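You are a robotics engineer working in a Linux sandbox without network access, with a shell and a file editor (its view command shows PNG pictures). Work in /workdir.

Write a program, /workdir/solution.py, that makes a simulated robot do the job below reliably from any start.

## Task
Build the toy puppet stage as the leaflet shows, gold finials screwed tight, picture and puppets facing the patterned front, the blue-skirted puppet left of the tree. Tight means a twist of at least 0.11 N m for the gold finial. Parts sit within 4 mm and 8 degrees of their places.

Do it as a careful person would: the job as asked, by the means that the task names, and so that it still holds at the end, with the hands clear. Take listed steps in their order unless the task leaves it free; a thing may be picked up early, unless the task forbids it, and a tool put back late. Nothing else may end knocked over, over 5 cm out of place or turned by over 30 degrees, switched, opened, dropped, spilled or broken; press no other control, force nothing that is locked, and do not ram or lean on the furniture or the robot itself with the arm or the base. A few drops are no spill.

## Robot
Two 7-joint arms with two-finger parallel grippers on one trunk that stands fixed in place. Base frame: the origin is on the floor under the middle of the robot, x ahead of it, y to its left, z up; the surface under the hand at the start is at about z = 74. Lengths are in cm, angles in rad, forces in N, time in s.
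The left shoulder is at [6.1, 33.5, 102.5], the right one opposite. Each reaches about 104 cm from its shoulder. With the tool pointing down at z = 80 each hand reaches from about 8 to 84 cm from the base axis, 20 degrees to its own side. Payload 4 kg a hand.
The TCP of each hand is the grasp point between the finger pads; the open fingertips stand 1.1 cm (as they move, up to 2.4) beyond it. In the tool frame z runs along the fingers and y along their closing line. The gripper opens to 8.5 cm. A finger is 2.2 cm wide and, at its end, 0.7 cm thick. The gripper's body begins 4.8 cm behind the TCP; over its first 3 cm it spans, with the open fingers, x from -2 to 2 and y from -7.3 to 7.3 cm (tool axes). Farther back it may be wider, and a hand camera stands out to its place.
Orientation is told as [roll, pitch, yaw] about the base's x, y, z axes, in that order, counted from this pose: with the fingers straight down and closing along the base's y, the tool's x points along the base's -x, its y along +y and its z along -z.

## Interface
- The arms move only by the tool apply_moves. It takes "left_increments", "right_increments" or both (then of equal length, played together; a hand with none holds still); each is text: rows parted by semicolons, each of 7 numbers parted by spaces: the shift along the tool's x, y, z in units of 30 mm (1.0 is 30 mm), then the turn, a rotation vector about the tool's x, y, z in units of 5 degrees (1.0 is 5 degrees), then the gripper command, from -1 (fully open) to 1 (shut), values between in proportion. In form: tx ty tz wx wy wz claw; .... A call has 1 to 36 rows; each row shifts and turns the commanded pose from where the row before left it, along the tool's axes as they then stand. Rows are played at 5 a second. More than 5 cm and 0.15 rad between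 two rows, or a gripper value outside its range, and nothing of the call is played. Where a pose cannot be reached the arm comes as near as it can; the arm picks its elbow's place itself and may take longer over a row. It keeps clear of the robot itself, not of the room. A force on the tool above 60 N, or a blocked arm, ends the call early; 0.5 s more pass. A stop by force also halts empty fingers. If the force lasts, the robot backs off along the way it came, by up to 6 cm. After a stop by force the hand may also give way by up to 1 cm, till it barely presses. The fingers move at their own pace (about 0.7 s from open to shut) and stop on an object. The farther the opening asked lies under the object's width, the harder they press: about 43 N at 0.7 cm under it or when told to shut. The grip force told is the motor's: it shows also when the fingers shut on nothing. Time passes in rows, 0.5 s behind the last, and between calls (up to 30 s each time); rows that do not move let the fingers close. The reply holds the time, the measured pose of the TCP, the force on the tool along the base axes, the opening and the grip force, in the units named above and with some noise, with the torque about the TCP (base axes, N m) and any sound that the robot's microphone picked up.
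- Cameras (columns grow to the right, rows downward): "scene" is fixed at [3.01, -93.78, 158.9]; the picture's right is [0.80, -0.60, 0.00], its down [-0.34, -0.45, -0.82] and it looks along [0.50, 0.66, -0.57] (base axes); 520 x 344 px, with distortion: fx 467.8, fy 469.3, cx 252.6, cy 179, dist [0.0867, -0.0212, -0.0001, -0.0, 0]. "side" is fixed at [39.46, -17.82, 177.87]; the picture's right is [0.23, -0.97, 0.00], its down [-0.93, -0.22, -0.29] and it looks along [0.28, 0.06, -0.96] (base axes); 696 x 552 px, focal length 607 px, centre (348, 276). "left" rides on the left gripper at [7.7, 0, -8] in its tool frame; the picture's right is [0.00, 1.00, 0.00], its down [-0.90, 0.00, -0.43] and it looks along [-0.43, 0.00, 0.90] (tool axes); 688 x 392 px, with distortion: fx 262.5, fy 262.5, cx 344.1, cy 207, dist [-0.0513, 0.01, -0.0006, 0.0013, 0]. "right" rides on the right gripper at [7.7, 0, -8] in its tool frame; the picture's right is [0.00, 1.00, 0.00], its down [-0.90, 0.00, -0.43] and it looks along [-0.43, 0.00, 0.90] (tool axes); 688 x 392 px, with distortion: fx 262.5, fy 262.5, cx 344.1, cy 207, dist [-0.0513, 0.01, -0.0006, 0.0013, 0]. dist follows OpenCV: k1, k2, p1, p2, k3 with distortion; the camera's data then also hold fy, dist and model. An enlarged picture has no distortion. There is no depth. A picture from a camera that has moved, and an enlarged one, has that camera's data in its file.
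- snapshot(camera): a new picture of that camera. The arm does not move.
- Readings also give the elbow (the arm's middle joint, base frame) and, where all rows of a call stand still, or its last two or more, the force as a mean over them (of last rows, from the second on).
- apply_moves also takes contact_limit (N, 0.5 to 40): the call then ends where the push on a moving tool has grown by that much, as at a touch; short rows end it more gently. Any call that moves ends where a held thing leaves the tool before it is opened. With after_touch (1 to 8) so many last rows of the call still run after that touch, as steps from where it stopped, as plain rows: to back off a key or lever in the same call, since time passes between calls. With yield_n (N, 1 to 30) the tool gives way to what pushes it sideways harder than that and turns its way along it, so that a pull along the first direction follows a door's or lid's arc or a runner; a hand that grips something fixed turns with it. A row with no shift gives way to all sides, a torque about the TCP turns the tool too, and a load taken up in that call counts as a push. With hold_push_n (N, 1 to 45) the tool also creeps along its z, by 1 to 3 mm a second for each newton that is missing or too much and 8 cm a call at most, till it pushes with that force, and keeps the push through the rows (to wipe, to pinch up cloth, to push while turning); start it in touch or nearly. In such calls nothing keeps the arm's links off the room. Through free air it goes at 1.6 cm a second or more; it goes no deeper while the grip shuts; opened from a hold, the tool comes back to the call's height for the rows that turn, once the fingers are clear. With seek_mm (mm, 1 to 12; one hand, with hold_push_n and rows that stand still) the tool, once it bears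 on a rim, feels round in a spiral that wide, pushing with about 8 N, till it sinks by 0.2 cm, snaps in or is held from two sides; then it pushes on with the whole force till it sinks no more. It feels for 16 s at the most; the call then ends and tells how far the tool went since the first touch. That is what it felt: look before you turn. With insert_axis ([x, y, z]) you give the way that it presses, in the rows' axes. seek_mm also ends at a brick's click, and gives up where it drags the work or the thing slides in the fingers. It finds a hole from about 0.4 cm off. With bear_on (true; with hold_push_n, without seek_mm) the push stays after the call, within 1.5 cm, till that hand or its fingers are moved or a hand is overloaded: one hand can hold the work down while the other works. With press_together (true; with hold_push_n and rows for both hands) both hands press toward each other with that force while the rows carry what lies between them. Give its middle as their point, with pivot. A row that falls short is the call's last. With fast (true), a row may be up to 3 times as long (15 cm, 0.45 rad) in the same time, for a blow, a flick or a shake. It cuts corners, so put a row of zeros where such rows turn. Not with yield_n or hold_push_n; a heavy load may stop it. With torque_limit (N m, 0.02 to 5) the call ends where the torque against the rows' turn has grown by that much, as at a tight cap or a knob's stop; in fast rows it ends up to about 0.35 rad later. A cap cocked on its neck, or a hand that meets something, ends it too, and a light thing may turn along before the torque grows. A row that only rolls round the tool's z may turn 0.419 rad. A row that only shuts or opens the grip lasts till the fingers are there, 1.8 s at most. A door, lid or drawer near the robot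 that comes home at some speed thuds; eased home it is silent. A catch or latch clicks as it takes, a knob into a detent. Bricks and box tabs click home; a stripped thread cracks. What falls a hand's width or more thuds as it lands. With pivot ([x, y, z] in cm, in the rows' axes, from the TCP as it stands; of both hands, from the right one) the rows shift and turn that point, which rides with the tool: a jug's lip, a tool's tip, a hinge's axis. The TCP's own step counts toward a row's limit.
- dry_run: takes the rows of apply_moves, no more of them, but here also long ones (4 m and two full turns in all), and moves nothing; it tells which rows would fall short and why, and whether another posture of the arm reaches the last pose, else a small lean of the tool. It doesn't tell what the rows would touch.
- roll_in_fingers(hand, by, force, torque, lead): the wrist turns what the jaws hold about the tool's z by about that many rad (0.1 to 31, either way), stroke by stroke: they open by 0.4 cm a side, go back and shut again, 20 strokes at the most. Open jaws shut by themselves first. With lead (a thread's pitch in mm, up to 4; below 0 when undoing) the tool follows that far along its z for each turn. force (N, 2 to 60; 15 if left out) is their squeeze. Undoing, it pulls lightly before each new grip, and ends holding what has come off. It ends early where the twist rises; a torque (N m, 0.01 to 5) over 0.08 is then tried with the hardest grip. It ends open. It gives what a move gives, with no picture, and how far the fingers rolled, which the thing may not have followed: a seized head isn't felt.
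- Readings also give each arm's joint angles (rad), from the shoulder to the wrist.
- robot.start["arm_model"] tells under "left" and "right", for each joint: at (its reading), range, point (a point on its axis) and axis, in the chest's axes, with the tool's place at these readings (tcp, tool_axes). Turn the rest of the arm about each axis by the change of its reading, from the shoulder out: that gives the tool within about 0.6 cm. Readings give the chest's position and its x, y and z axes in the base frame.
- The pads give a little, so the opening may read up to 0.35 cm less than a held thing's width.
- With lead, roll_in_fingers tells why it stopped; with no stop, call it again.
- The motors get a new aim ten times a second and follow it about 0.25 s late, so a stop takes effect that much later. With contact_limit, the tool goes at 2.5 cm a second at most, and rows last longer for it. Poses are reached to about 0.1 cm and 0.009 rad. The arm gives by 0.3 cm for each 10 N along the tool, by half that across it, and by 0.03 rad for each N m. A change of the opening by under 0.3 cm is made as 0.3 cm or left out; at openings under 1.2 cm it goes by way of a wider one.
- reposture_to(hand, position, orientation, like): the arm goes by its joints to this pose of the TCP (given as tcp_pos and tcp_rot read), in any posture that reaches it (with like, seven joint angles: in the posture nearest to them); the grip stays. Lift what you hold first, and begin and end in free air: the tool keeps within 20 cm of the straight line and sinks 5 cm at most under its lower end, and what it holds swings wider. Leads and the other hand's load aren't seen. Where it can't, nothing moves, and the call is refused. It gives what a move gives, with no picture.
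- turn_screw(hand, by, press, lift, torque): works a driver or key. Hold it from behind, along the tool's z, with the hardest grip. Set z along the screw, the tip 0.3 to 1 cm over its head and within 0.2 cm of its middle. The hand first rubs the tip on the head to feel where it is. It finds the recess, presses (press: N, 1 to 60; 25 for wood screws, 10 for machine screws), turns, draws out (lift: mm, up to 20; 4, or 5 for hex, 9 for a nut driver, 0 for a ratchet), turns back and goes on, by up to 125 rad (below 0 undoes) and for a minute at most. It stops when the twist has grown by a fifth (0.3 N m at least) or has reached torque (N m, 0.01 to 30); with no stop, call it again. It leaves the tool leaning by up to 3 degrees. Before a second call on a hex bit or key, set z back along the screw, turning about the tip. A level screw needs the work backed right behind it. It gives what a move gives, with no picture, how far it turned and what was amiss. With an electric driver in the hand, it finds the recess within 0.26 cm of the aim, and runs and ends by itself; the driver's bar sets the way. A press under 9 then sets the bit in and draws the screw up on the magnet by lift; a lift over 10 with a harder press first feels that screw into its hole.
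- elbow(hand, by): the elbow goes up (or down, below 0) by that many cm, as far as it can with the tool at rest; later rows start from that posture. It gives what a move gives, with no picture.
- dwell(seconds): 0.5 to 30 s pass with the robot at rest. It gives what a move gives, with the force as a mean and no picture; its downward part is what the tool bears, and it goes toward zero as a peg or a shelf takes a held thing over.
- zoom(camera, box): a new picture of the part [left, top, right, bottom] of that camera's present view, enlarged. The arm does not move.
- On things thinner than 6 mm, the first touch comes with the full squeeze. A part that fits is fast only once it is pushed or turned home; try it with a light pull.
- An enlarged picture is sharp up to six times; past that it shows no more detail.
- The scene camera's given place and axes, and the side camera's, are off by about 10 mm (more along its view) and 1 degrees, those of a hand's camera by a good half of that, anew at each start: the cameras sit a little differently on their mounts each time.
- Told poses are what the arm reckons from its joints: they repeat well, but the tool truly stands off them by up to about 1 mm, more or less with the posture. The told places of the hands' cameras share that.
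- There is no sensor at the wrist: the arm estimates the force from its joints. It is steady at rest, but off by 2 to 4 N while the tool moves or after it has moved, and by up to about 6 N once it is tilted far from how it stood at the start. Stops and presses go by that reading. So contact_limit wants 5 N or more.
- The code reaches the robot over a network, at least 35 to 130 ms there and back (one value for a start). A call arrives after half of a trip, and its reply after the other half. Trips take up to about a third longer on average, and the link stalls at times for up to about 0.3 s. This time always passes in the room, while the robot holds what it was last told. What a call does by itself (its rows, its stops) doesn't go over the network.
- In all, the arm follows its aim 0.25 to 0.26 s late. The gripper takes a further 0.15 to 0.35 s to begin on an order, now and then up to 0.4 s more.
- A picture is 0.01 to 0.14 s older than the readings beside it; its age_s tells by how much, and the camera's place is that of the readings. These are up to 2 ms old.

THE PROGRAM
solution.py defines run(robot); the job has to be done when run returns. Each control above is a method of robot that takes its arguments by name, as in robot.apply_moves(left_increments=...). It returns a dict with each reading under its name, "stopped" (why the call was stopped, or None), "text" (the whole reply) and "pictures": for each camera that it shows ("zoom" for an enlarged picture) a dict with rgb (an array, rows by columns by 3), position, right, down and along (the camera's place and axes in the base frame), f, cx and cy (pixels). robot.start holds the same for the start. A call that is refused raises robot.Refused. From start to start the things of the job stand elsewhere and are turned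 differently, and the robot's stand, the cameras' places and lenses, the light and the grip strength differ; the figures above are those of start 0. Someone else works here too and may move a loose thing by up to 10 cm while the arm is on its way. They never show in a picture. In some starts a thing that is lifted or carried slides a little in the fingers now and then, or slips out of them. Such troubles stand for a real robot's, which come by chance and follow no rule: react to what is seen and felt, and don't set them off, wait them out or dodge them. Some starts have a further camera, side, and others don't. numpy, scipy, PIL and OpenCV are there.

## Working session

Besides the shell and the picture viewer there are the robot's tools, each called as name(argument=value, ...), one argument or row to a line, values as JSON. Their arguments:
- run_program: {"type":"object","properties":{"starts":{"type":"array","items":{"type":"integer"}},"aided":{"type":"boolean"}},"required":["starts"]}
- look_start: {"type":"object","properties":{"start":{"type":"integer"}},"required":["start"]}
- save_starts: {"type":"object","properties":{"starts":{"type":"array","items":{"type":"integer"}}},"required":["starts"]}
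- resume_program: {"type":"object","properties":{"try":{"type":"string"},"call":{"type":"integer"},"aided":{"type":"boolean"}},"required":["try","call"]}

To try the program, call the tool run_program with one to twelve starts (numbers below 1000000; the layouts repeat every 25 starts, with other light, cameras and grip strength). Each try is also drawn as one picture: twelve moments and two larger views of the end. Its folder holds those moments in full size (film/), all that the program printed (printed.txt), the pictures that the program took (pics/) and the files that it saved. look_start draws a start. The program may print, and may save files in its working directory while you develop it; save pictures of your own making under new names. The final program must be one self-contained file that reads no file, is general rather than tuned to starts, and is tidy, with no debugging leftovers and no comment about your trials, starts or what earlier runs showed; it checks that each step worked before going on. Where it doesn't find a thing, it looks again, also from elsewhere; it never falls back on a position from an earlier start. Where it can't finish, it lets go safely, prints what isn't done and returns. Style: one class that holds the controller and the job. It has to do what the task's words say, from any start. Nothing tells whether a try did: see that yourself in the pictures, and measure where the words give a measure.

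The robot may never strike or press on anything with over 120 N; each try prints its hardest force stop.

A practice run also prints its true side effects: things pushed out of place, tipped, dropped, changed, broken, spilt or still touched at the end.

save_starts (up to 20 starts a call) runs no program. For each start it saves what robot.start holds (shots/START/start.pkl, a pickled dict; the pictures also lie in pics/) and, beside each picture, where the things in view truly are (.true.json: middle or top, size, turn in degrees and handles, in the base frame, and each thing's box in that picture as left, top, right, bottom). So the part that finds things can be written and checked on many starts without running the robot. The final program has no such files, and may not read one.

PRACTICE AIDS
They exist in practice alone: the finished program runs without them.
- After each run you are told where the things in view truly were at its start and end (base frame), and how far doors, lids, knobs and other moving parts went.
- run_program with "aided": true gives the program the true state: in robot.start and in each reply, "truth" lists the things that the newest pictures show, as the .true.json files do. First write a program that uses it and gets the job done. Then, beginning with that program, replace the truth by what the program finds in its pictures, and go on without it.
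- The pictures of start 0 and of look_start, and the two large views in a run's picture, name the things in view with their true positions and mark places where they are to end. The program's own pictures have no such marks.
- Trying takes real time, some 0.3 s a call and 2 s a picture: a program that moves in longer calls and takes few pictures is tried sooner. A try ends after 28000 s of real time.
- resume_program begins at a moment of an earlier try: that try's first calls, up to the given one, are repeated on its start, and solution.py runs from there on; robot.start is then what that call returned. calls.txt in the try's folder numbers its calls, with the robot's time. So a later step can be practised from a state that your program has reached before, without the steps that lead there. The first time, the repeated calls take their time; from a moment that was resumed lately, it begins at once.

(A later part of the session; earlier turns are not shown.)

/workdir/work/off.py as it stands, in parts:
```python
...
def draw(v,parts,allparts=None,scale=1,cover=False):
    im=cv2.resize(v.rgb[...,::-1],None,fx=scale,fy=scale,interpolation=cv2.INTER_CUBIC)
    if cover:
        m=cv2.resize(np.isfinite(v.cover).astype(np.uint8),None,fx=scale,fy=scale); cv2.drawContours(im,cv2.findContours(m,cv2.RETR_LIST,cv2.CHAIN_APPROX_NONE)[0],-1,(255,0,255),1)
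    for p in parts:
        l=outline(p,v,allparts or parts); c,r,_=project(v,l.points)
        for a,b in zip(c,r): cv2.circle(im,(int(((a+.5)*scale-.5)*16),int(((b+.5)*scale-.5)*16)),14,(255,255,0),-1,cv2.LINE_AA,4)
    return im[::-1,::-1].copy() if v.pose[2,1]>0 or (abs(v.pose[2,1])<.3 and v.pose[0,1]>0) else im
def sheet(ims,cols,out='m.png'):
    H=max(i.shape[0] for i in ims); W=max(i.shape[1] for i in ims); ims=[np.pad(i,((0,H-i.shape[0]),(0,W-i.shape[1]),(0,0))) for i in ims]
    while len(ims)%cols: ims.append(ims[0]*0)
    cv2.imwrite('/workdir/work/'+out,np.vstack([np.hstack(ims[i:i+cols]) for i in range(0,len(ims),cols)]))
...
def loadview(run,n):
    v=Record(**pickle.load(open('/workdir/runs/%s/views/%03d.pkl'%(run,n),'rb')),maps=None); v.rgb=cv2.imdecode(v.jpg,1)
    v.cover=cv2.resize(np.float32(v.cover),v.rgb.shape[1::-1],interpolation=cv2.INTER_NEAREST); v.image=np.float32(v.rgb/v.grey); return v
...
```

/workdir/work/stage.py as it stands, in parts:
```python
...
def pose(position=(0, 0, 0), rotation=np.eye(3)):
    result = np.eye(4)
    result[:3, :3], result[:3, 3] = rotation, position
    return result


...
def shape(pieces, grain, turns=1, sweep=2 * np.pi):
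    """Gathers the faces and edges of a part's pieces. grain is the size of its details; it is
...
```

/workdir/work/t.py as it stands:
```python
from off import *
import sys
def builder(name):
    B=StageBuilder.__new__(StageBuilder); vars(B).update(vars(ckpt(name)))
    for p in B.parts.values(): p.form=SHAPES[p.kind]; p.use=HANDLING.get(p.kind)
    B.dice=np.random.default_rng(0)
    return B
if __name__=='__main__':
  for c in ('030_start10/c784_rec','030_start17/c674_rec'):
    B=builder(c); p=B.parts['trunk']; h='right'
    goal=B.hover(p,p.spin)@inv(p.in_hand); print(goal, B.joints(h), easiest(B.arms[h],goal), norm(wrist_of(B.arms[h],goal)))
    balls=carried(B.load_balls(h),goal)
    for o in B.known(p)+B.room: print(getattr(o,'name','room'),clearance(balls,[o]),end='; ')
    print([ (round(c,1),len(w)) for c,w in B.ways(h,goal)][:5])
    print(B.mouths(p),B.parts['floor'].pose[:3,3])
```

```bash
cd /workdir/runs; for s in 700 701 702 703 704 705 706 707 710 720 721; do echo "== $s"; awk '/DROP/{p=1} p' 050_start$s/log.txt | grep -E "DROP|TRUTH painted|examine|TROUBLE|RESULT backdrop|rummage|guesses backdrop|choose_grip backdrop|hand_over" | awk '{print} /RESULT backdrop/{exit}' | cut -c1-200 | head -22; done
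```

```text
== 700
142  180.9   DROP backdrop at row 6
143  184.5  TROUBLE the backdrop slipped out of the fingers call<call<drive<travel<install<persist
150  200.0   TRUTH painted backdrop [66.9, -49.6, 80.9] -101.0 52
171  204.0    rummage backdrop
171  204.0     guesses backdrop 0.98 0.56 (74.0 -43.9 -12) | 0.88 0.37 (58.3 -44.1 169) | 0.72 0.31 (59.3 -38.6 169) | 0.65 0.21 (37.2 -20.0 -17) | 0.63 0.30 (59.2 -47.3 175) | 0.63 0.15 (81.9 13.6 -5
177  241.8     examine backdrop views 172-177 n 50 no  37.6 0.80 1.27 t90 | 32.1 0.80 1.17 t89 | 2.2 0.47 0.97 t96
183  258.0     examine backdrop views 178-183 n 46 no  32.7 0.75 1.19 t92 | 29.6 0.72 1.20 t89 | -16.6 0.38 0.84 t48
190  280.3     examine backdrop views 184-190 n 50 no  19.5 0.62 1.11 t91 | 8.2 0.54 0.92 t84 | 6.0 0.51 1.01 t85
196  305.4    rummage backdrop
196  305.4     guesses backdrop 0.99 0.46 (59.8 -41.0 174) | 0.97 0.42 (63.5 -43.4 166) | 0.85 0.34 (68.9 19.4 174) | 0.83 0.26 (57.4 -41.3 160) | 0.75 0.24 (66.2 17.8 172) | 0.70 0.10 (38.7 -14.5 -8)
202  346.4     examine backdrop views 197-202 n 50 no  28.9 0.80 1.30 t90 | 26.9 0.79 1.28 t90 | 17.1 0.54 1.11 t56
209  364.3     examine backdrop views 203-209 n 50 no  28.7 0.80 1.41 t89 | 21.0 0.79 1.29 t91 | 0.7 0.45 0.98 t53
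215  383.6     examine backdrop views 210-215 n 50 no  3.8 0.48 0.98 t92 | -4.8 0.43 0.82 t88 | -15.2 0.38 0.93 t101
219  404.8    rummage backdrop
219  404.8     guesses backdrop 1.05 0.58 (74.6 -44.7 -11) | 0.98 0.32 (57.2 -47.1 168) | 0.87 0.31 (64.4 -46.2 168) | 0.78 0.47 (60.6 -40.6 169) | 0.74 0.22 (75.5 27.2 116) | 0.73 0.17 (39.8 -4.4 -8)
225  445.4     examine backdrop views 220-225 n 50 no  41.9 0.81 1.24 t89 | 39.3 0.81 1.22 t91 | 21.7 0.55 1.23 t56
231  463.6     examine backdrop views 226-231 n 50 no  18.7 0.63 0.99 t90 | 8.9 0.53 0.89 t87 | -4.0 0.41 0.84 t107
237  480.0     examine backdrop views 232-237 n 50 no  26.1 0.67 1.12 t89 | 11.6 0.56 1.03 t91 | -8.0 0.39 0.73 t15
242  496.4    rummage backdrop
242  496.4     guesses backdrop 1.16 0.58 (72.5 -43.3 -12) | 0.91 0.45 (58.9 -43.3 168) | 0.90 0.40 (60.6 -44.1 167) | 0.76 0.20 (71.4 26.2 87) | 0.69 0.20 (69.7 23.7 152) | 0.68 0.30 (62.5 -35.4 166)
250  537.2     examine backdrop views 243-250 n 50 no  35.6 0.83 1.36 t90 | 34.2 0.82 1.31 t90 | -0.1 0.45 0.76 t90
256  553.9     examine backdrop views 251-256 n 50 no  6.1 0.48 0.87 t5 | -5.4 0.39 0.82 t98 | -9.8 0.35 0.86 t114
== 701
136  178.5   DROP backdrop at row 9
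137  182.6  TROUBLE the backdrop slipped out of the fingers call<call<drive<travel<install<persist
144  199.1   TRUTH painted backdrop [61.4, -31.9, 83.7] -94.0 1
165  203.6    rummage backdrop
165  203.6     guesses backdrop 1.07 0.48 (60.5 -42.4 -0) | 0.89 0.46 (54.2 -41.7 178) | 0.78 0.20 (77.9 6.9 -82) | 0.66 0.26 (64.6 10.5 160) | 0.58 0.20 (69.3 11.0 -164) | 0.54 0.21 (67.9 -44.9 10) |
171  245.2     examine backdrop views 166-171 n 50 no  3.2 0.48 0.95 t65 | 1.5 0.47 0.85 t101 | -17.6 0.34 0.86 t16
178  267.3     examine backdrop views 172-178 n 50 no  2.2 0.46 0.81 t91 | 1.3 0.46 0.89 t90 | 0.9 0.46 0.89 t90
184  284.5     examine backdrop views 179-184 n 50 no  0.2 0.45 0.89 t97 | -1.4 0.44 0.97 t84 | -32.1 0.23 0.68 t96
189  308.1    rummage backdrop
189  308.1     guesses backdrop 1.10 0.55 (54.3 -40.6 177) | 0.80 0.44 (54.6 -33.1 178) | 0.72 0.28 (61.1 -39.7 3) | 0.72 0.23 (78.3 21.6 82) | 0.65 0.21 (66.7 15.5 159) | 0.60 0.20 (41.1 -51.0 -1) | 
195  349.6     examine backdrop views 190-195 n 50 no  -10.5 0.35 0.86 t110 | -10.9 0.35 0.87 t71 | -16.0 0.37 0.53 t1
201  369.8     examine backdrop views 196-201 n 50 no  -6.4 0.38 0.88 t64 | -12.6 0.31 0.77 t109 | -14.7 0.31 0.74 t69
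207  389.6     examine backdrop views 202-207 n 50 no  15.0 0.57 1.23 t89 | 14.0 0.56 1.19 t91 | 4.6 0.50 0.94 t90
213  417.5    rummage backdrop
213  417.5     guesses backdrop 1.05 0.42 (53.9 -43.3 179) | 1.00 0.50 (54.2 -43.2 178) | 0.85 0.39 (82.8 11.7 -31) | 0.84 0.34 (64.9 17.5 149) | 0.81 0.27 (62.5 -41.5 87) | 0.70 0.20 (41.5 -0.2 -16) 
219  458.5     examine backdrop views 214-219 n 50 FOUND  err [  0.22 -12.34  -6.95] yaw 1 tilt 91/1 26.5 0.59 1.02 t91 | 25.4 0.61 1.08 t81 | -16.9 0.34 0.79 t44
219  458.5    choose_grip backdrop None
219  458.5    choose_grip backdrop None
219  458.5  TROUBLE no grip suits the backdrop pick<install<persist
241  495.1    choose_grip backdrop None
241  495.1    choose_grip backdrop None
241  495.1  TROUBLE no grip suits the backdrop pick<install<persist
== 702
144  195.9   DROP backdrop at row 11
145  200.5  TROUBLE the backdrop slipped out of the fingers call<call<drive<travel<install<persist
152  217.4   TRUTH painted backdrop [52.4, -30.9, 76.9] -116.0 88
173  223.2    rummage backdrop
173  223.2     guesses backdrop 1.13 0.50 (46.6 -28.2 155) | 0.87 0.43 (46.6 -28.0 154) | 0.78 0.25 (77.5 8.8 -88) | 0.70 0.20 (61.6 -43.2 168) | 0.62 0.21 (65.9 13.6 160) | 0.54 0.19 (68.0 -70.6 60) 
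179  266.7     examine backdrop views 174-179 n 26 FOUND  err [-0.07 -0.12 -0.08] yaw 1 tilt 88/88 96.6 0.84 1.62 t88 | 96.0 0.84 1.59 t92 | -24.2 0.35 0.95 t48
179  266.7    rummage trunk
185  304.4     examine trunk views 180-185 n 50 no  -23.4 0.07 0.18 t85 | -23.4 0.06 0.20 t177 | -24.6 0.06 0.22 t177
190  320.0    rummage trunk
193  352.5    rummage trunk
197  386.7    rummage trunk
197  386.7    choose_grip backdrop None
197  386.7    choose_grip backdrop None
197  386.7  TROUBLE no grip suits the backdrop pick<install<persist
221  426.3    rummage trunk
225  459.7    rummage trunk
228  492.0    rummage trunk
231  524.9    rummage trunk
231  524.9    choose_grip backdrop None
231  524.9    choose_grip backdrop None
231  524.9  TROUBLE no grip suits the backdrop pick<install<persist
255  564.9    rummage trunk
== 703
143  195.7   DROP backdrop at row 11
144  200.2  TROUBLE the backdrop slipped out of the fingers call<call<drive<travel<install<persist
151  222.8   TRUTH painted backdrop [66.0, -26.1, 83.8] -95.0 1
172  228.0    rummage backdrop
172  228.0     guesses backdrop 1.15 0.49 (64.3 -46.3 0) | 1.14 0.58 (73.3 -47.9 0) | 1.09 0.53 (59.2 -46.2 180) | 0.97 0.38 (77.0 27.5 106) | 0.68 0.30 (67.7 16.0 -165) | 0.63 0.14 (38.3 -59.8 8) | 0
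178  270.8     examine backdrop views 173-178 n 50 no  22.9 0.64 1.07 t90 | -0.4 0.45 0.87 t2 | -5.5 0.42 0.97 t87
184  290.4     examine backdrop views 179-184 n 50 no  20.8 0.71 1.04 t89 | 6.8 0.51 0.87 t89 | -6.1 0.40 0.73 t18
190  308.9     examine backdrop views 185-190 n 50 no  -1.4 0.44 0.89 t90 | -4.5 0.42 0.91 t92 | -31.5 0.15 0.46 t91
194  330.1    rummage backdrop
194  330.1     guesses backdrop 0.97 0.56 (66.3 -31.2 -6) | 0.87 0.42 (65.6 -40.2 2) | 0.85 0.38 (58.6 -51.2 -179) | 0.81 0.22 (57.9 -50.6 -171) | 0.66 0.24 (74.6 29.3 119) | 0.66 0.22 (63.2 -43.2 -15
200  371.1     examine backdrop views 195-200 n 50 FOUND  err [-0.02 -0.2  -0.11] yaw 0 tilt 1/1 154.7 0.79 1.34 t1 | -16.5 0.29 0.50 t84 | -24.0 0.32 0.59 t38
200  371.1    choose_grip backdrop right passing False gap 1.20 cost 2.8 at [ 0.  -1.4 13.7] z [ 0.    0.5  -0.87] x [-0.   0.9  0.5]
202  393.0    guesses backdrop 1.24 0.76 (65.9 -27.4 -5)
204  395.0    guesses backdrop 1.37 0.81 (66.0 -25.9 -5)
273  472.4    TRUTH painted backdrop [71.6, -11.8, 83.8] -99.0 0
277  472.4  RESULT backdrop True
== 704
138  195.9   DROP backdrop at row 4
139  199.0  TROUBLE the backdrop slipped out of the fingers call<call<drive<travel<install<persist
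146  216.8   TRUTH painted backdrop [60.9, -44.5, 83.6] -87.0 0
167  222.5    rummage backdrop
167  222.5     guesses backdrop 1.29 0.66 (53.7 -46.3 -177) | 1.12 0.56 (60.0 -40.8 3) | 0.93 0.46 (70.2 11.2 -172) | 0.72 0.17 (74.3 20.8 136) | 0.62 0.19 (67.2 13.7 168) | 0.58 0.14 (34.1 -21.8 -8) 
173  264.7     examine backdrop views 168-173 n 50 no  37.8 0.79 1.19 t90 | 31.5 0.74 1.11 t90 | 4.9 0.48 0.86 t0
179  284.9     examine backdrop views 174-179 n 50 no  32.9 0.79 1.25 t90 | -3.9 0.41 0.92 t79 | -5.1 0.40 0.93 t101
186  310.5     examine backdrop views 180-186 n 50 no  12.7 0.53 1.09 t79 | -2.1 0.44 1.02 t101 | -13.4 0.37 0.66 t3
190  330.2    rummage backdrop
190  330.2     guesses backdrop 1.01 0.43 (53.4 -43.3 -177) | 0.79 0.33 (61.2 -44.5 -2) | 0.75 0.21 (70.9 19.6 150) | 0.68 0.19 (68.3 14.3 175) | 0.63 0.11 (36.4 -4.4 -33) | 0.61 0.11 (40.4 -3.1 -10) 
196  371.9     examine backdrop views 191-196 n 50 no  3.1 0.48 0.98 t79 | 1.9 0.47 0.96 t101 | -12.0 0.35 0.71 t48
202  391.3     examine backdrop views 197-202 n 50 no  1.7 0.46 0.98 t91 | 0.4 0.45 0.97 t89 | -5.0 0.42 0.87 t92
208  409.7     examine backdrop views 203-208 n 50 no  3.8 0.47 0.96 t80 | 0.1 0.45 0.93 t102 | -15.4 0.36 0.71 t90
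213  427.7    rummage backdrop
213  427.7     guesses backdrop 0.98 0.52 (53.9 -46.4 -177) | 0.94 0.44 (60.3 -43.8 3) | 0.89 0.57 (53.3 -44.6 -176) | 0.73 0.23 (82.6 9.1 -66) | 0.70 0.12 (46.0 29.9 -12) | 0.67 0.15 (40.6 1.9 -27) |
220  470.8     examine backdrop views 214-220 n 50 no  -5.5 0.40 0.86 t77 | -7.0 0.41 0.79 t41 | -9.2 0.41 0.74 t1
226  488.3     examine backdrop views 221-226 n 50 no  19.4 0.53 0.97 t92 | 17.0 0.52 0.94 t89 | 0.3 0.45 0.79 t89
232  506.3     examine backdrop views 227-232 n 50 FOUND  err [ 21.33  60.3  -10.  ] yaw -88 tilt 90/0 8.9 0.52 1.00 t90 | 3.7 0.48 0.96 t90 | -3.9 0.41 0.79 t90
232  506.3    choose_grip backdrop None
232  506.3    choose_grip backdrop None
232  506.3  TROUBLE no grip suits the backdrop pick<install<persist
259  546.5    rummage backdrop
== 705
147  211.7   DROP backdrop at row 2
148  214.4  TROUBLE the backdrop slipped out of the fingers call<call<drive<travel<install<persist
155  232.5   TRUTH painted backdrop [60.1, -41.9, 82.2] -105.0 37
176  238.4    rummage backdrop
176  238.4     guesses backdrop 1.08 0.65 (68.9 -41.9 -13) | 0.97 0.54 (68.0 -41.9 -11) | 0.86 0.49 (55.3 -41.5 165) | 0.76 0.26 (73.3 9.2 -96) | 0.71 0.18 (36.4 -19.0 -9) | 0.66 0.22 (67.7 11.5 -160)
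182  277.6     examine backdrop views 177-182 n 50 no  35.2 0.81 1.23 t90 | 31.7 0.61 1.12 t80 | 17.6 0.52 0.92 t47
188  296.2     examine backdrop views 183-188 n 50 FOUND  err [ 1.56 -1.19 -0.16] yaw 1 tilt 47/37 31.9 0.59 0.99 t47 | 20.6 0.64 0.96 t90 | 17.8 0.58 1.02 t100
188  296.2    choose_grip backdrop right passing False gap 1.20 cost 3.1 at [ 0.   2.8 13.8] z [ 0.    0.64 -0.77] x [-0.   0.8  0.6]
190  318.2    guesses backdrop 1.19 0.60 (66.3 -47.7 -15)
190  318.2  TROUBLE the backdrop was moved spot<reach_for<grasp<pick<install<persist
214  327.2    choose_grip backdrop right passing False gap 1.20 cost 2.8 at [ 0.  -1.4 13.7] z [ 0.    0.5  -0.87] x [-0.   0.9  0.5]
216  342.0    guesses backdrop 1.18 0.63 (67.2 -44.3 -15)
216  342.0  TROUBLE the backdrop was moved spot<reach_for<grasp<pick<install<persist
240  351.2    choose_grip backdrop right passing False gap 1.20 cost 2.4 at [ 0.   2.6 13.7] z [ 0.    0.5  -0.87] x [ 0.  -0.9 -0.5]
242  370.1    guesses backdrop 1.45 0.71 (67.9 -41.8 -15)
242  370.1  TROUBLE the backdrop was moved spot<reach_for<grasp<pick<install<persist
266  383.4    choose_grip backdrop right passing False gap 1.20 cost 2.5 at [ 0.   1.2 12.6] z [ 0.    0.5  -0.87] x [-0.   0.9  0.5]
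268  397.1    guesses backdrop 1.10 0.55 (66.6 -46.4 -15)
268  397.1  TROUBLE the backdrop was moved spot<reach_for<grasp<pick<install<persist
268  397.1  RESULT backdrop False
== 706
149  219.0   DROP backdrop at row 13
150  223.9  TROUBLE the backdrop slipped out of the fingers call<call<drive<travel<install<persist
158  244.0   TRUTH painted backdrop [64.0, -20.5, 83.8] -96.0 0
179  248.7    rummage backdrop
179  248.7     guesses backdrop 1.12 0.50 (60.8 -43.9 176) | 1.10 0.54 (56.4 -49.0 -177) | 1.04 0.47 (55.9 -46.3 178) | 0.96 0.35 (55.8 -49.3 178) | 0.75 0.18 (65.1 20.2 105) | 0.65 0.18 (38.9 -15.0 -
185  287.8     examine backdrop views 180-185 n 50 no  28.1 0.74 1.21 t91 | 27.5 0.73 1.21 t89 | 2.6 0.46 0.93 t55
191  304.7     examine backdrop views 186-191 n 50 FOUND  err [  0.73 -28.73  -6.76] yaw 4 tilt 89/0 32.3 0.60 1.18 t89 | 30.4 0.59 1.18 t90 | -10.5 0.38 0.87 t60
191  304.7    choose_grip backdrop None
191  304.7    choose_grip backdrop None
191  304.7  TROUBLE no grip suits the backdrop pick<install<persist
213  327.2    choose_grip backdrop None
213  327.2    choose_grip backdrop None
213  327.2  TROUBLE no grip suits the backdrop pick<install<persist
235  336.4    choose_grip backdrop None
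235  336.4    choose_grip backdrop None
235  336.4  TROUBLE no grip suits the backdrop pick<install<persist
257  345.6    choose_grip backdrop None
257  345.6    choose_grip backdrop None
257  345.6  TROUBLE no grip suits the backdrop pick<install<persist
257  345.6  RESULT backdrop False
== 707
138  182.8   DROP backdrop at row 11
139  187.3  TROUBLE the backdrop slipped out of the fingers call<call<drive<travel<install<persist
146  203.6   TRUTH painted backdrop [64.1, -22.6, 83.8] -89.0 0
167  208.0    rummage backdrop
167  208.0     guesses backdrop 1.19 0.68 (64.0 -22.7 1) | 0.96 0.49 (56.5 -44.4 -168) | 0.95 0.41 (57.1 -46.1 -167) | 0.70 0.32 (61.8 -45.0 -162) | 0.64 0.23 (68.2 11.1 -129) | 0.60 0.15 (37.2 -15.2 
173  250.2     examine backdrop views 168-173 n 4 FOUND  err [-0.11 -0.04  0.06] yaw -0 tilt 0/0 160.0 0.73 1.37 t0
173  250.2    choose_grip backdrop right passing False gap 1.20 cost 3.9 at [ 0.   4.8 13.8] z [ 0.    0.64 -0.77] x [-0.   0.8  0.6]
175  267.0    guesses backdrop 1.14 0.75 (63.9 -23.7 1)
177  268.9    guesses backdrop 1.35 0.81 (64.0 -24.3 1)
251  353.6    TRUTH painted backdrop [71.6, -11.6, 83.8] -99.0 0
254  353.6  RESULT backdrop True
== 710
140  195.4   DROP backdrop at row 9
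141  199.5  TROUBLE the backdrop slipped out of the fingers call<call<drive<travel<install<persist
148  215.5   TRUTH painted backdrop [63.2, -30.7, 83.7] -88.0 1
169  220.3    rummage backdrop
169  220.3     guesses backdrop 0.98 0.43 (56.2 -43.3 -174) | 0.75 0.22 (77.4 10.5 -89) | 0.75 0.32 (69.0 17.3 -139) | 0.71 0.27 (66.5 -42.7 65) | 0.69 0.37 (56.1 -44.5 -173) | 0.66 0.34 (57.3 -53.9 -
175  262.4     examine backdrop views 170-175 n 50 no  -14.8 0.35 0.86 t15 | -16.2 0.31 0.77 t76 | -21.1 0.28 0.73 t111
182  286.0     examine backdrop views 176-182 n 50 FOUND  err [15.17 53.53 -9.96] yaw -40 tilt 91/1 24.1 0.64 1.22 t91 | 7.6 0.51 1.04 t87 | -4.7 0.42 0.87 t89
182  286.0    choose_grip backdrop None
182  286.0    choose_grip backdrop None
182  286.0  TROUBLE no grip suits the backdrop pick<install<persist
204  325.8    choose_grip backdrop None
204  325.8    choose_grip backdrop None
204  325.8  TROUBLE no grip suits the backdrop pick<install<persist
226  353.5    choose_grip backdrop None
226  353.5    choose_grip backdrop None
226  353.5  TROUBLE no grip suits the backdrop pick<install<persist
248  380.6    choose_grip backdrop None
248  380.6    choose_grip backdrop None
248  380.6  TROUBLE no grip suits the backdrop pick<install<persist
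248  380.6  RESULT backdrop False
== 720
132  172.8   DROP backdrop at row 5
133  176.1  TROUBLE the backdrop slipped out of the fingers call<call<drive<travel<install<persist
140  194.5   TRUTH painted backdrop [61.4, -37.3, 83.6] -81.0 0
162  199.9    rummage backdrop
162  199.9     guesses backdrop 1.13 0.54 (54.1 -39.8 -171) | 1.12 0.53 (55.4 -47.2 -168) | 1.02 0.59 (61.3 -39.2 9) | 0.95 0.37 (77.0 24.3 98) | 0.70 0.22 (60.2 -13.0 171) | 0.62 0.20 (66.3 10.1 -162
168  240.5     examine backdrop views 163-168 n 50 no  15.0 0.56 0.93 t93 | 10.3 0.54 1.05 t71 | -14.5 0.38 0.59 t2
174  259.4     examine backdrop views 169-174 n 50 no  13.4 0.60 0.96 t91 | 1.7 0.47 0.88 t87 | -6.8 0.37 0.82 t113
180  280.0     examine backdrop views 175-180 n 50 no  4.7 0.48 1.04 t104 | 4.0 0.50 0.96 t90 | 1.2 0.46 1.04 t91
184  299.4    rummage backdrop
184  299.4     guesses backdrop 0.95 0.45 (54.7 -41.4 -171) | 0.87 0.39 (61.4 -40.2 10) | 0.80 0.40 (61.7 -40.7 9) | 0.71 0.23 (65.3 14.5 170) | 0.68 0.17 (81.7 9.9 -49) | 0.66 0.11 (38.3 -2.4 -9) | 0
190  340.4     examine backdrop views 185-190 n 50 no  3.9 0.49 0.91 t94 | 3.3 0.48 0.91 t86 | -11.1 0.39 0.57 t0
196  361.2     examine backdrop views 191-196 n 50 no  11.0 0.55 1.05 t88 | 7.2 0.53 1.08 t94 | -10.7 0.33 0.76 t75
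202  382.4     examine backdrop views 197-202 n 50 FOUND  err [ 14.88  49.79 -10.21] yaw 8 tilt 87/0 8.8 0.54 1.08 t87 | 0.7 0.46 0.96 t100 | -15.8 0.31 0.65 t91
202  382.4    choose_grip backdrop None
202  382.4    choose_grip backdrop None
202  382.4  TROUBLE no grip suits the backdrop pick<install<persist
229  415.2    rummage backdrop
229  415.2     guesses backdrop 1.20 0.53 (54.8 -44.2 -170) | 1.06 0.56 (61.5 -40.7 9) | 0.83 0.36 (68.0 10.6 -171) | 0.72 0.30 (81.6 20.0 24) | 0.68 0.24 (65.8 11.1 178) | 0.66 0.09 (41.7 -65.7 32) |
235  456.6     examine backdrop views 230-235 n 50 no  0.4 0.45 0.75 t2 | -7.3 0.39 0.80 t97 | -10.0 0.37 0.79 t83
241  476.5     examine backdrop views 236-241 n 50 no  -7.8 0.40 0.98 t79 | -7.9 0.40 1.00 t100 | -10.0 0.36 0.83 t93
247  493.3     examine backdrop views 242-247 n 50 no  5.2 0.50 1.08 t93 | 3.2 0.49 1.01 t87 | 0.4 0.45 1.04 t90
251  510.6    rummage backdrop
== 721
137  182.7   DROP backdrop at row 6
138  186.2  TROUBLE the backdrop slipped out of the fingers call<call<drive<travel<install<persist
145  205.9   TRUTH painted backdrop [61.7, -41.8, 82.6] -121.0 33
166  210.6    rummage backdrop
166  210.6     guesses backdrop 1.00 0.68 (67.9 -47.9 -31) | 0.94 0.63 (55.2 -41.0 150) | 0.81 0.58 (56.8 -41.7 150) | 0.80 0.20 (83.9 11.6 -33) | 0.68 0.23 (69.5 11.1 -158) | 0.62 0.25 (63.2 9.5 176)
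172  252.7     examine backdrop views 167-172 n 22 FOUND  err [ 1.33 -3.45 -0.7 ] yaw 0 tilt 45/33 40.4 0.65 1.03 t45 | 35.9 0.79 1.10 t89 | 28.9 0.66 1.01 t99
172  252.7    choose_grip backdrop right passing False gap 1.20 cost 3.9 at [ 0.   4.8 13.8] z [ 0.    0.64 -0.77] x [-0.   0.8  0.6]
174  273.1    guesses backdrop 1.53 0.81 (69.0 -45.3 -31)
174  273.1  TROUBLE the backdrop was moved spot<reach_for<grasp<pick<install<persist
198  281.8    choose_grip backdrop right passing False gap 1.20 cost 2.4 at [ 0.   2.6 13.7] z [ 0.    0.5  -0.87] x [ 0.  -0.9 -0.5]
200  300.6    guesses backdrop 1.01 0.50 (69.8 -44.9 -30)
202  302.3    guesses backdrop 1.25 0.54 (70.6 -42.6 -32)
202  302.3  TROUBLE the backdrop was moved spot<reach_for<grasp<pick<install<persist
226  310.8    choose_grip backdrop right passing False gap 1.20 cost 3.3 at [ 0.  -0.8 12.6] z [ 0.    0.5  -0.87] x [-0.   0.9  0.5]
228  328.3    guesses backdrop 1.40 0.86 (69.4 -44.5 -31)
228  328.3  TROUBLE the backdrop was moved spot<reach_for<grasp<pick<install<persist
252  338.1    choose_grip backdrop right passing False gap 1.20 cost 1.3 at [ 0.   0.4 13.6] z [ 0.    0.34 -0.94] x [ 0.  -0.9 -0.3]
254  354.5    guesses backdrop 1.15 0.60 (69.7 -44.8 -30)
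256  356.0    guesses backdrop 1.43 0.66 (69.0 -45.5 -31)
350  455.1    TRUTH painted backdrop [71.7, -11.7, 83.8] -99.0 0
354  455.1  RESULT backdrop True
```

```bash
cd /workdir/work; export OMP_NUM_THREADS=1 OPENBLAS_NUM_THREADS=1; cat > t21.py <<'E'
from t import *
ims=[]
for s,n in ((700,171),(701,165),(704,167),(706,179),(710,169),(720,162)):
    for k in (n-1,n):
        v=loadview('050_start%d'%s,k); im=draw(v,[]); ims.append(cv2.resize(im,None,fx=760/im.shape[1],fy=760/im.shape[1]))
        print(s,k,v.rgb.shape,v.pose[:3,3])
sheet(ims[:8],2)
E
python t21.py
```

```text
700 170 (389, 688, 3) [ 37.897  15.183 119.662]
700 171 (389, 688, 3) [ 38.208 -35.361 119.886]
701 164 (389, 688, 3) [ 37.432  15.362 120.247]
701 165 (389, 688, 3) [ 38.013 -35.041 120.027]
704 166 (389, 688, 3) [ 37.896  15.327 119.689]
704 167 (389, 688, 3) [ 37.073 -34.558 121.77 ]
706 178 (389, 688, 3) [ 37.994  15.063 120.367]
706 179 (389, 688, 3) [ 37.176 -34.614 121.107]
710 168 (389, 688, 3) [ 38.693  14.608 119.55 ]
710 169 (389, 688, 3) [ 38.034 -34.667 120.094]
720 161 (389, 688, 3) [ 36.856  14.103 120.712]
720 162 (389, 688, 3) [ 38.287 -34.992 120.467]
```

View /workdir/work/m.png

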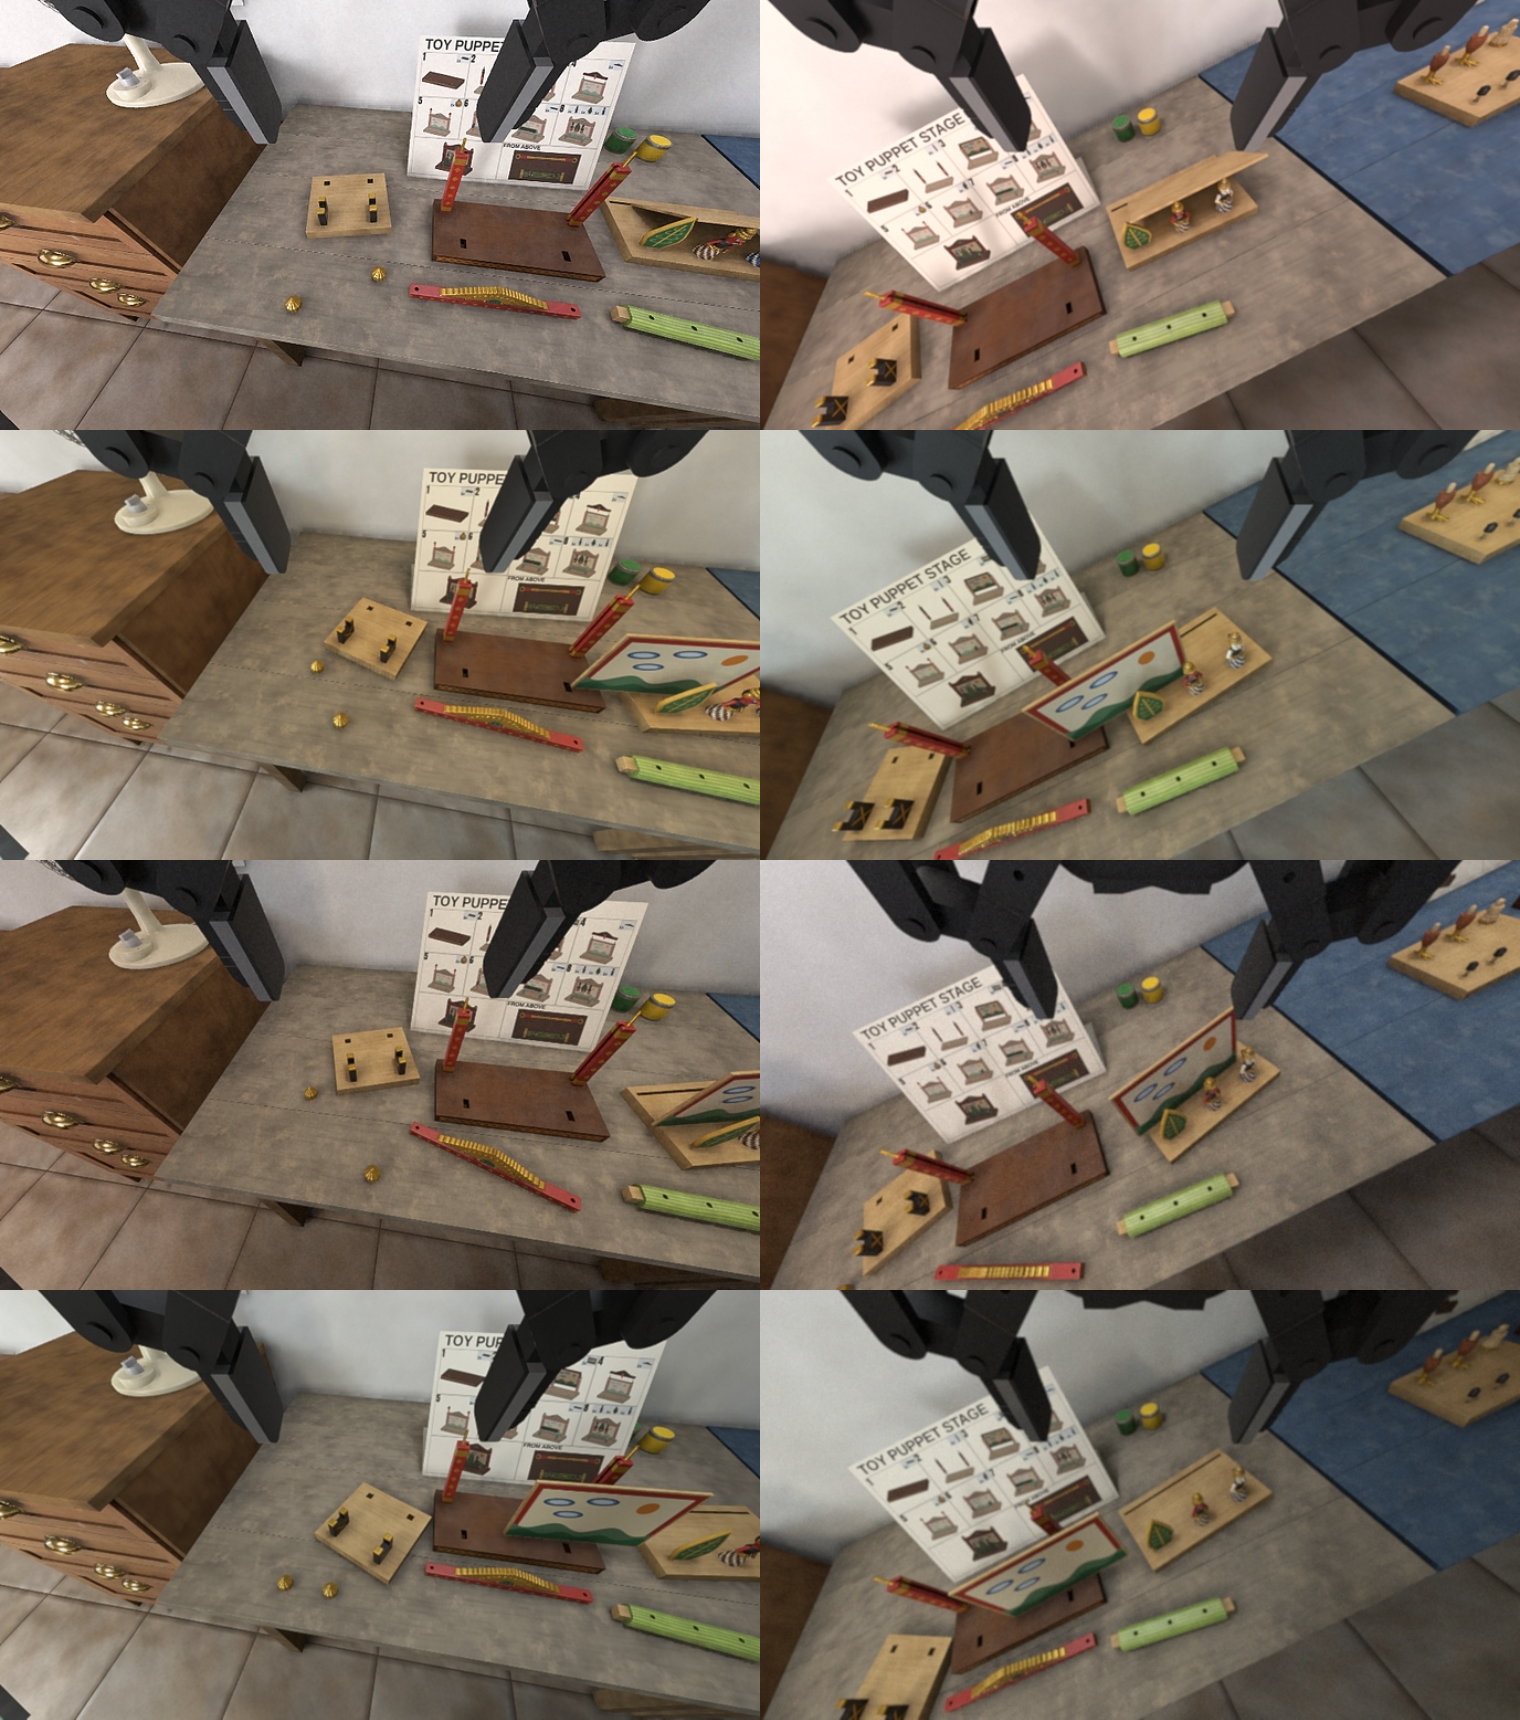

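```bash
cd /workdir/work; export OMP_NUM_THREADS=1 OPENBLAS_NUM_THREADS=1; ls ../runs | grep -E "^03[3-9]|^04[0-6]" | tr '\n' ' '; echo; for d in ../runs/03[3-9]_* ../runs/04[0-6]_*; do n=$(ls $d/c*examine* 2>/dev/null | wc -l); [ $n -gt 0 ] && echo "$(basename $d): $(ls $d/c*examine* | sed 's/.*\/c//; s/_examine_/:/; s/.pkl//' | tr '\n' ' ')"; done; df -h /workdir | tail -1
```

```text
033_start226 033_start227 033_start228 034_start228 035_start228 036_start228 037_start105 037_start12 037_start20 037_start228 038_start12 039_start301 039_start302 039_start303 039_start304 039_start306 039_start307 039_start308 039_start309 039_start311 039_start314 039_start316 039_start323 040_start412 040_start413 040_start414 040_start415 040_start416 040_start417 040_start418 040_start419 040_start420 040_start421 040_start422 040_start423 041_start419 042_start419 043_start419 044_start419 045_start419 046_start419 
038_start12: 257:gable 
039_start301: 308:right_trestle 315:right_trestle 321:right_trestle 333:right_trestle 337:right_trestle 352:right_trestle 354:right_trestle 384:right_trestle 391:right_trestle 403:right_trestle 407:right_trestle 413:right_trestle 427:right_trestle 433:right_trestle 461:right_trestle 468:right_trestle 474:right_trestle 479:right_trestle 492:right_trestle 494:right_trestle 565:left_trestle 
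039_start302: 1009:red_puppet 1015:red_puppet 1021:red_puppet 1030:red_puppet 1036:red_puppet 1066:red_puppet 1074:red_puppet 1080:red_puppet 1091:red_puppet 1098:red_puppet 1109:red_puppet 1115:red_puppet 1121:red_puppet 1131:red_puppet 1137:red_puppet 378:left_trestle 478:trunk 636:blue_puppet 734:red_puppet 741:red_puppet 747:red_puppet 758:red_puppet 764:red_puppet 770:red_puppet 783:red_puppet 789:red_puppet 795:red_puppet 809:red_puppet 816:red_puppet 822:red_puppet 851:red_puppet 857:red_puppet 863:red_puppet 874:red_puppet 880:red_puppet 886:red_puppet 897:red_puppet 903:red_puppet 909:red_puppet 920:red_puppet 926:red_puppet 932:red_puppet 962:red_puppet 970:red_puppet 976:red_puppet 986:red_puppet 992:red_puppet 998:red_puppet 
039_start303: 122:left_post 300:gable 443:right_finial 535:left_finial 
039_start304: 1101:red_puppet 1107:red_puppet 1114:red_puppet 1124:red_puppet 1130:red_puppet 1136:red_puppet 1146:red_puppet 1152:red_puppet 1162:red_puppet 1168:red_puppet 1174:red_puppet 1213:red_puppet 1219:red_puppet 1225:red_puppet 1235:red_puppet 1241:red_puppet 1247:red_puppet 1256:red_puppet 1262:red_puppet 1273:red_puppet 1279:red_puppet 1285:red_puppet 1312:red_puppet 1320:red_puppet 1326:red_puppet 1337:red_puppet 1344:red_puppet 1350:red_puppet 1360:red_puppet 1366:red_puppet 1372:red_puppet 1382:red_puppet 1388:red_puppet 1414:red_puppet 1420:red_puppet 1426:red_puppet 1436:red_puppet 1442:red_puppet 1449:red_puppet 1460:red_puppet 1466:red_puppet 1477:red_puppet 1484:red_puppet 370:left_trestle 377:left_trestle 392:left_trestle 398:left_trestle 405:left_trestle 415:left_trestle 422:left_trestle 428:left_trestle 457:left_trestle 465:left_trestle 557:trunk 989:blue_puppet 
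039_start306: 335:right_trestle 342:right_trestle 346:right_trestle 357:right_trestle 368:right_trestle 374:right_trestle 385:right_trestle 
039_start307: 303:right_trestle 314:right_trestle 453:trunk 560:tree 660:blue_puppet 
039_start308: 293:gable 530:trunk 
039_start309: 079:right_post 284:gable 396:right_finial 478:left_finial 
039_start311: 140:left_post 367:gable 472:right_finial 554:left_finial 
039_start314: 311:right_trestle 317:right_trestle 321:right_trestle 331:right_trestle 337:right_trestle 349:right_trestle 362:right_trestle 369:right_trestle 406:right_trestle 410:right_trestle 416:right_trestle 426:right_trestle 437:right_trestle 527:left_trestle 533:left_trestle 542:left_trestle 548:left_trestle 560:left_trestle 566:left_trestle 578:left_trestle 584:left_trestle 614:left_trestle 
039_start316: 092:right_post 301:gable 440:right_finial 524:left_finial 
039_start323: 245:gable 
040_start413: 325:right_finial 
040_start419: 332:right_finial 
/dev/vda        252G   21G   61G  26% /
```

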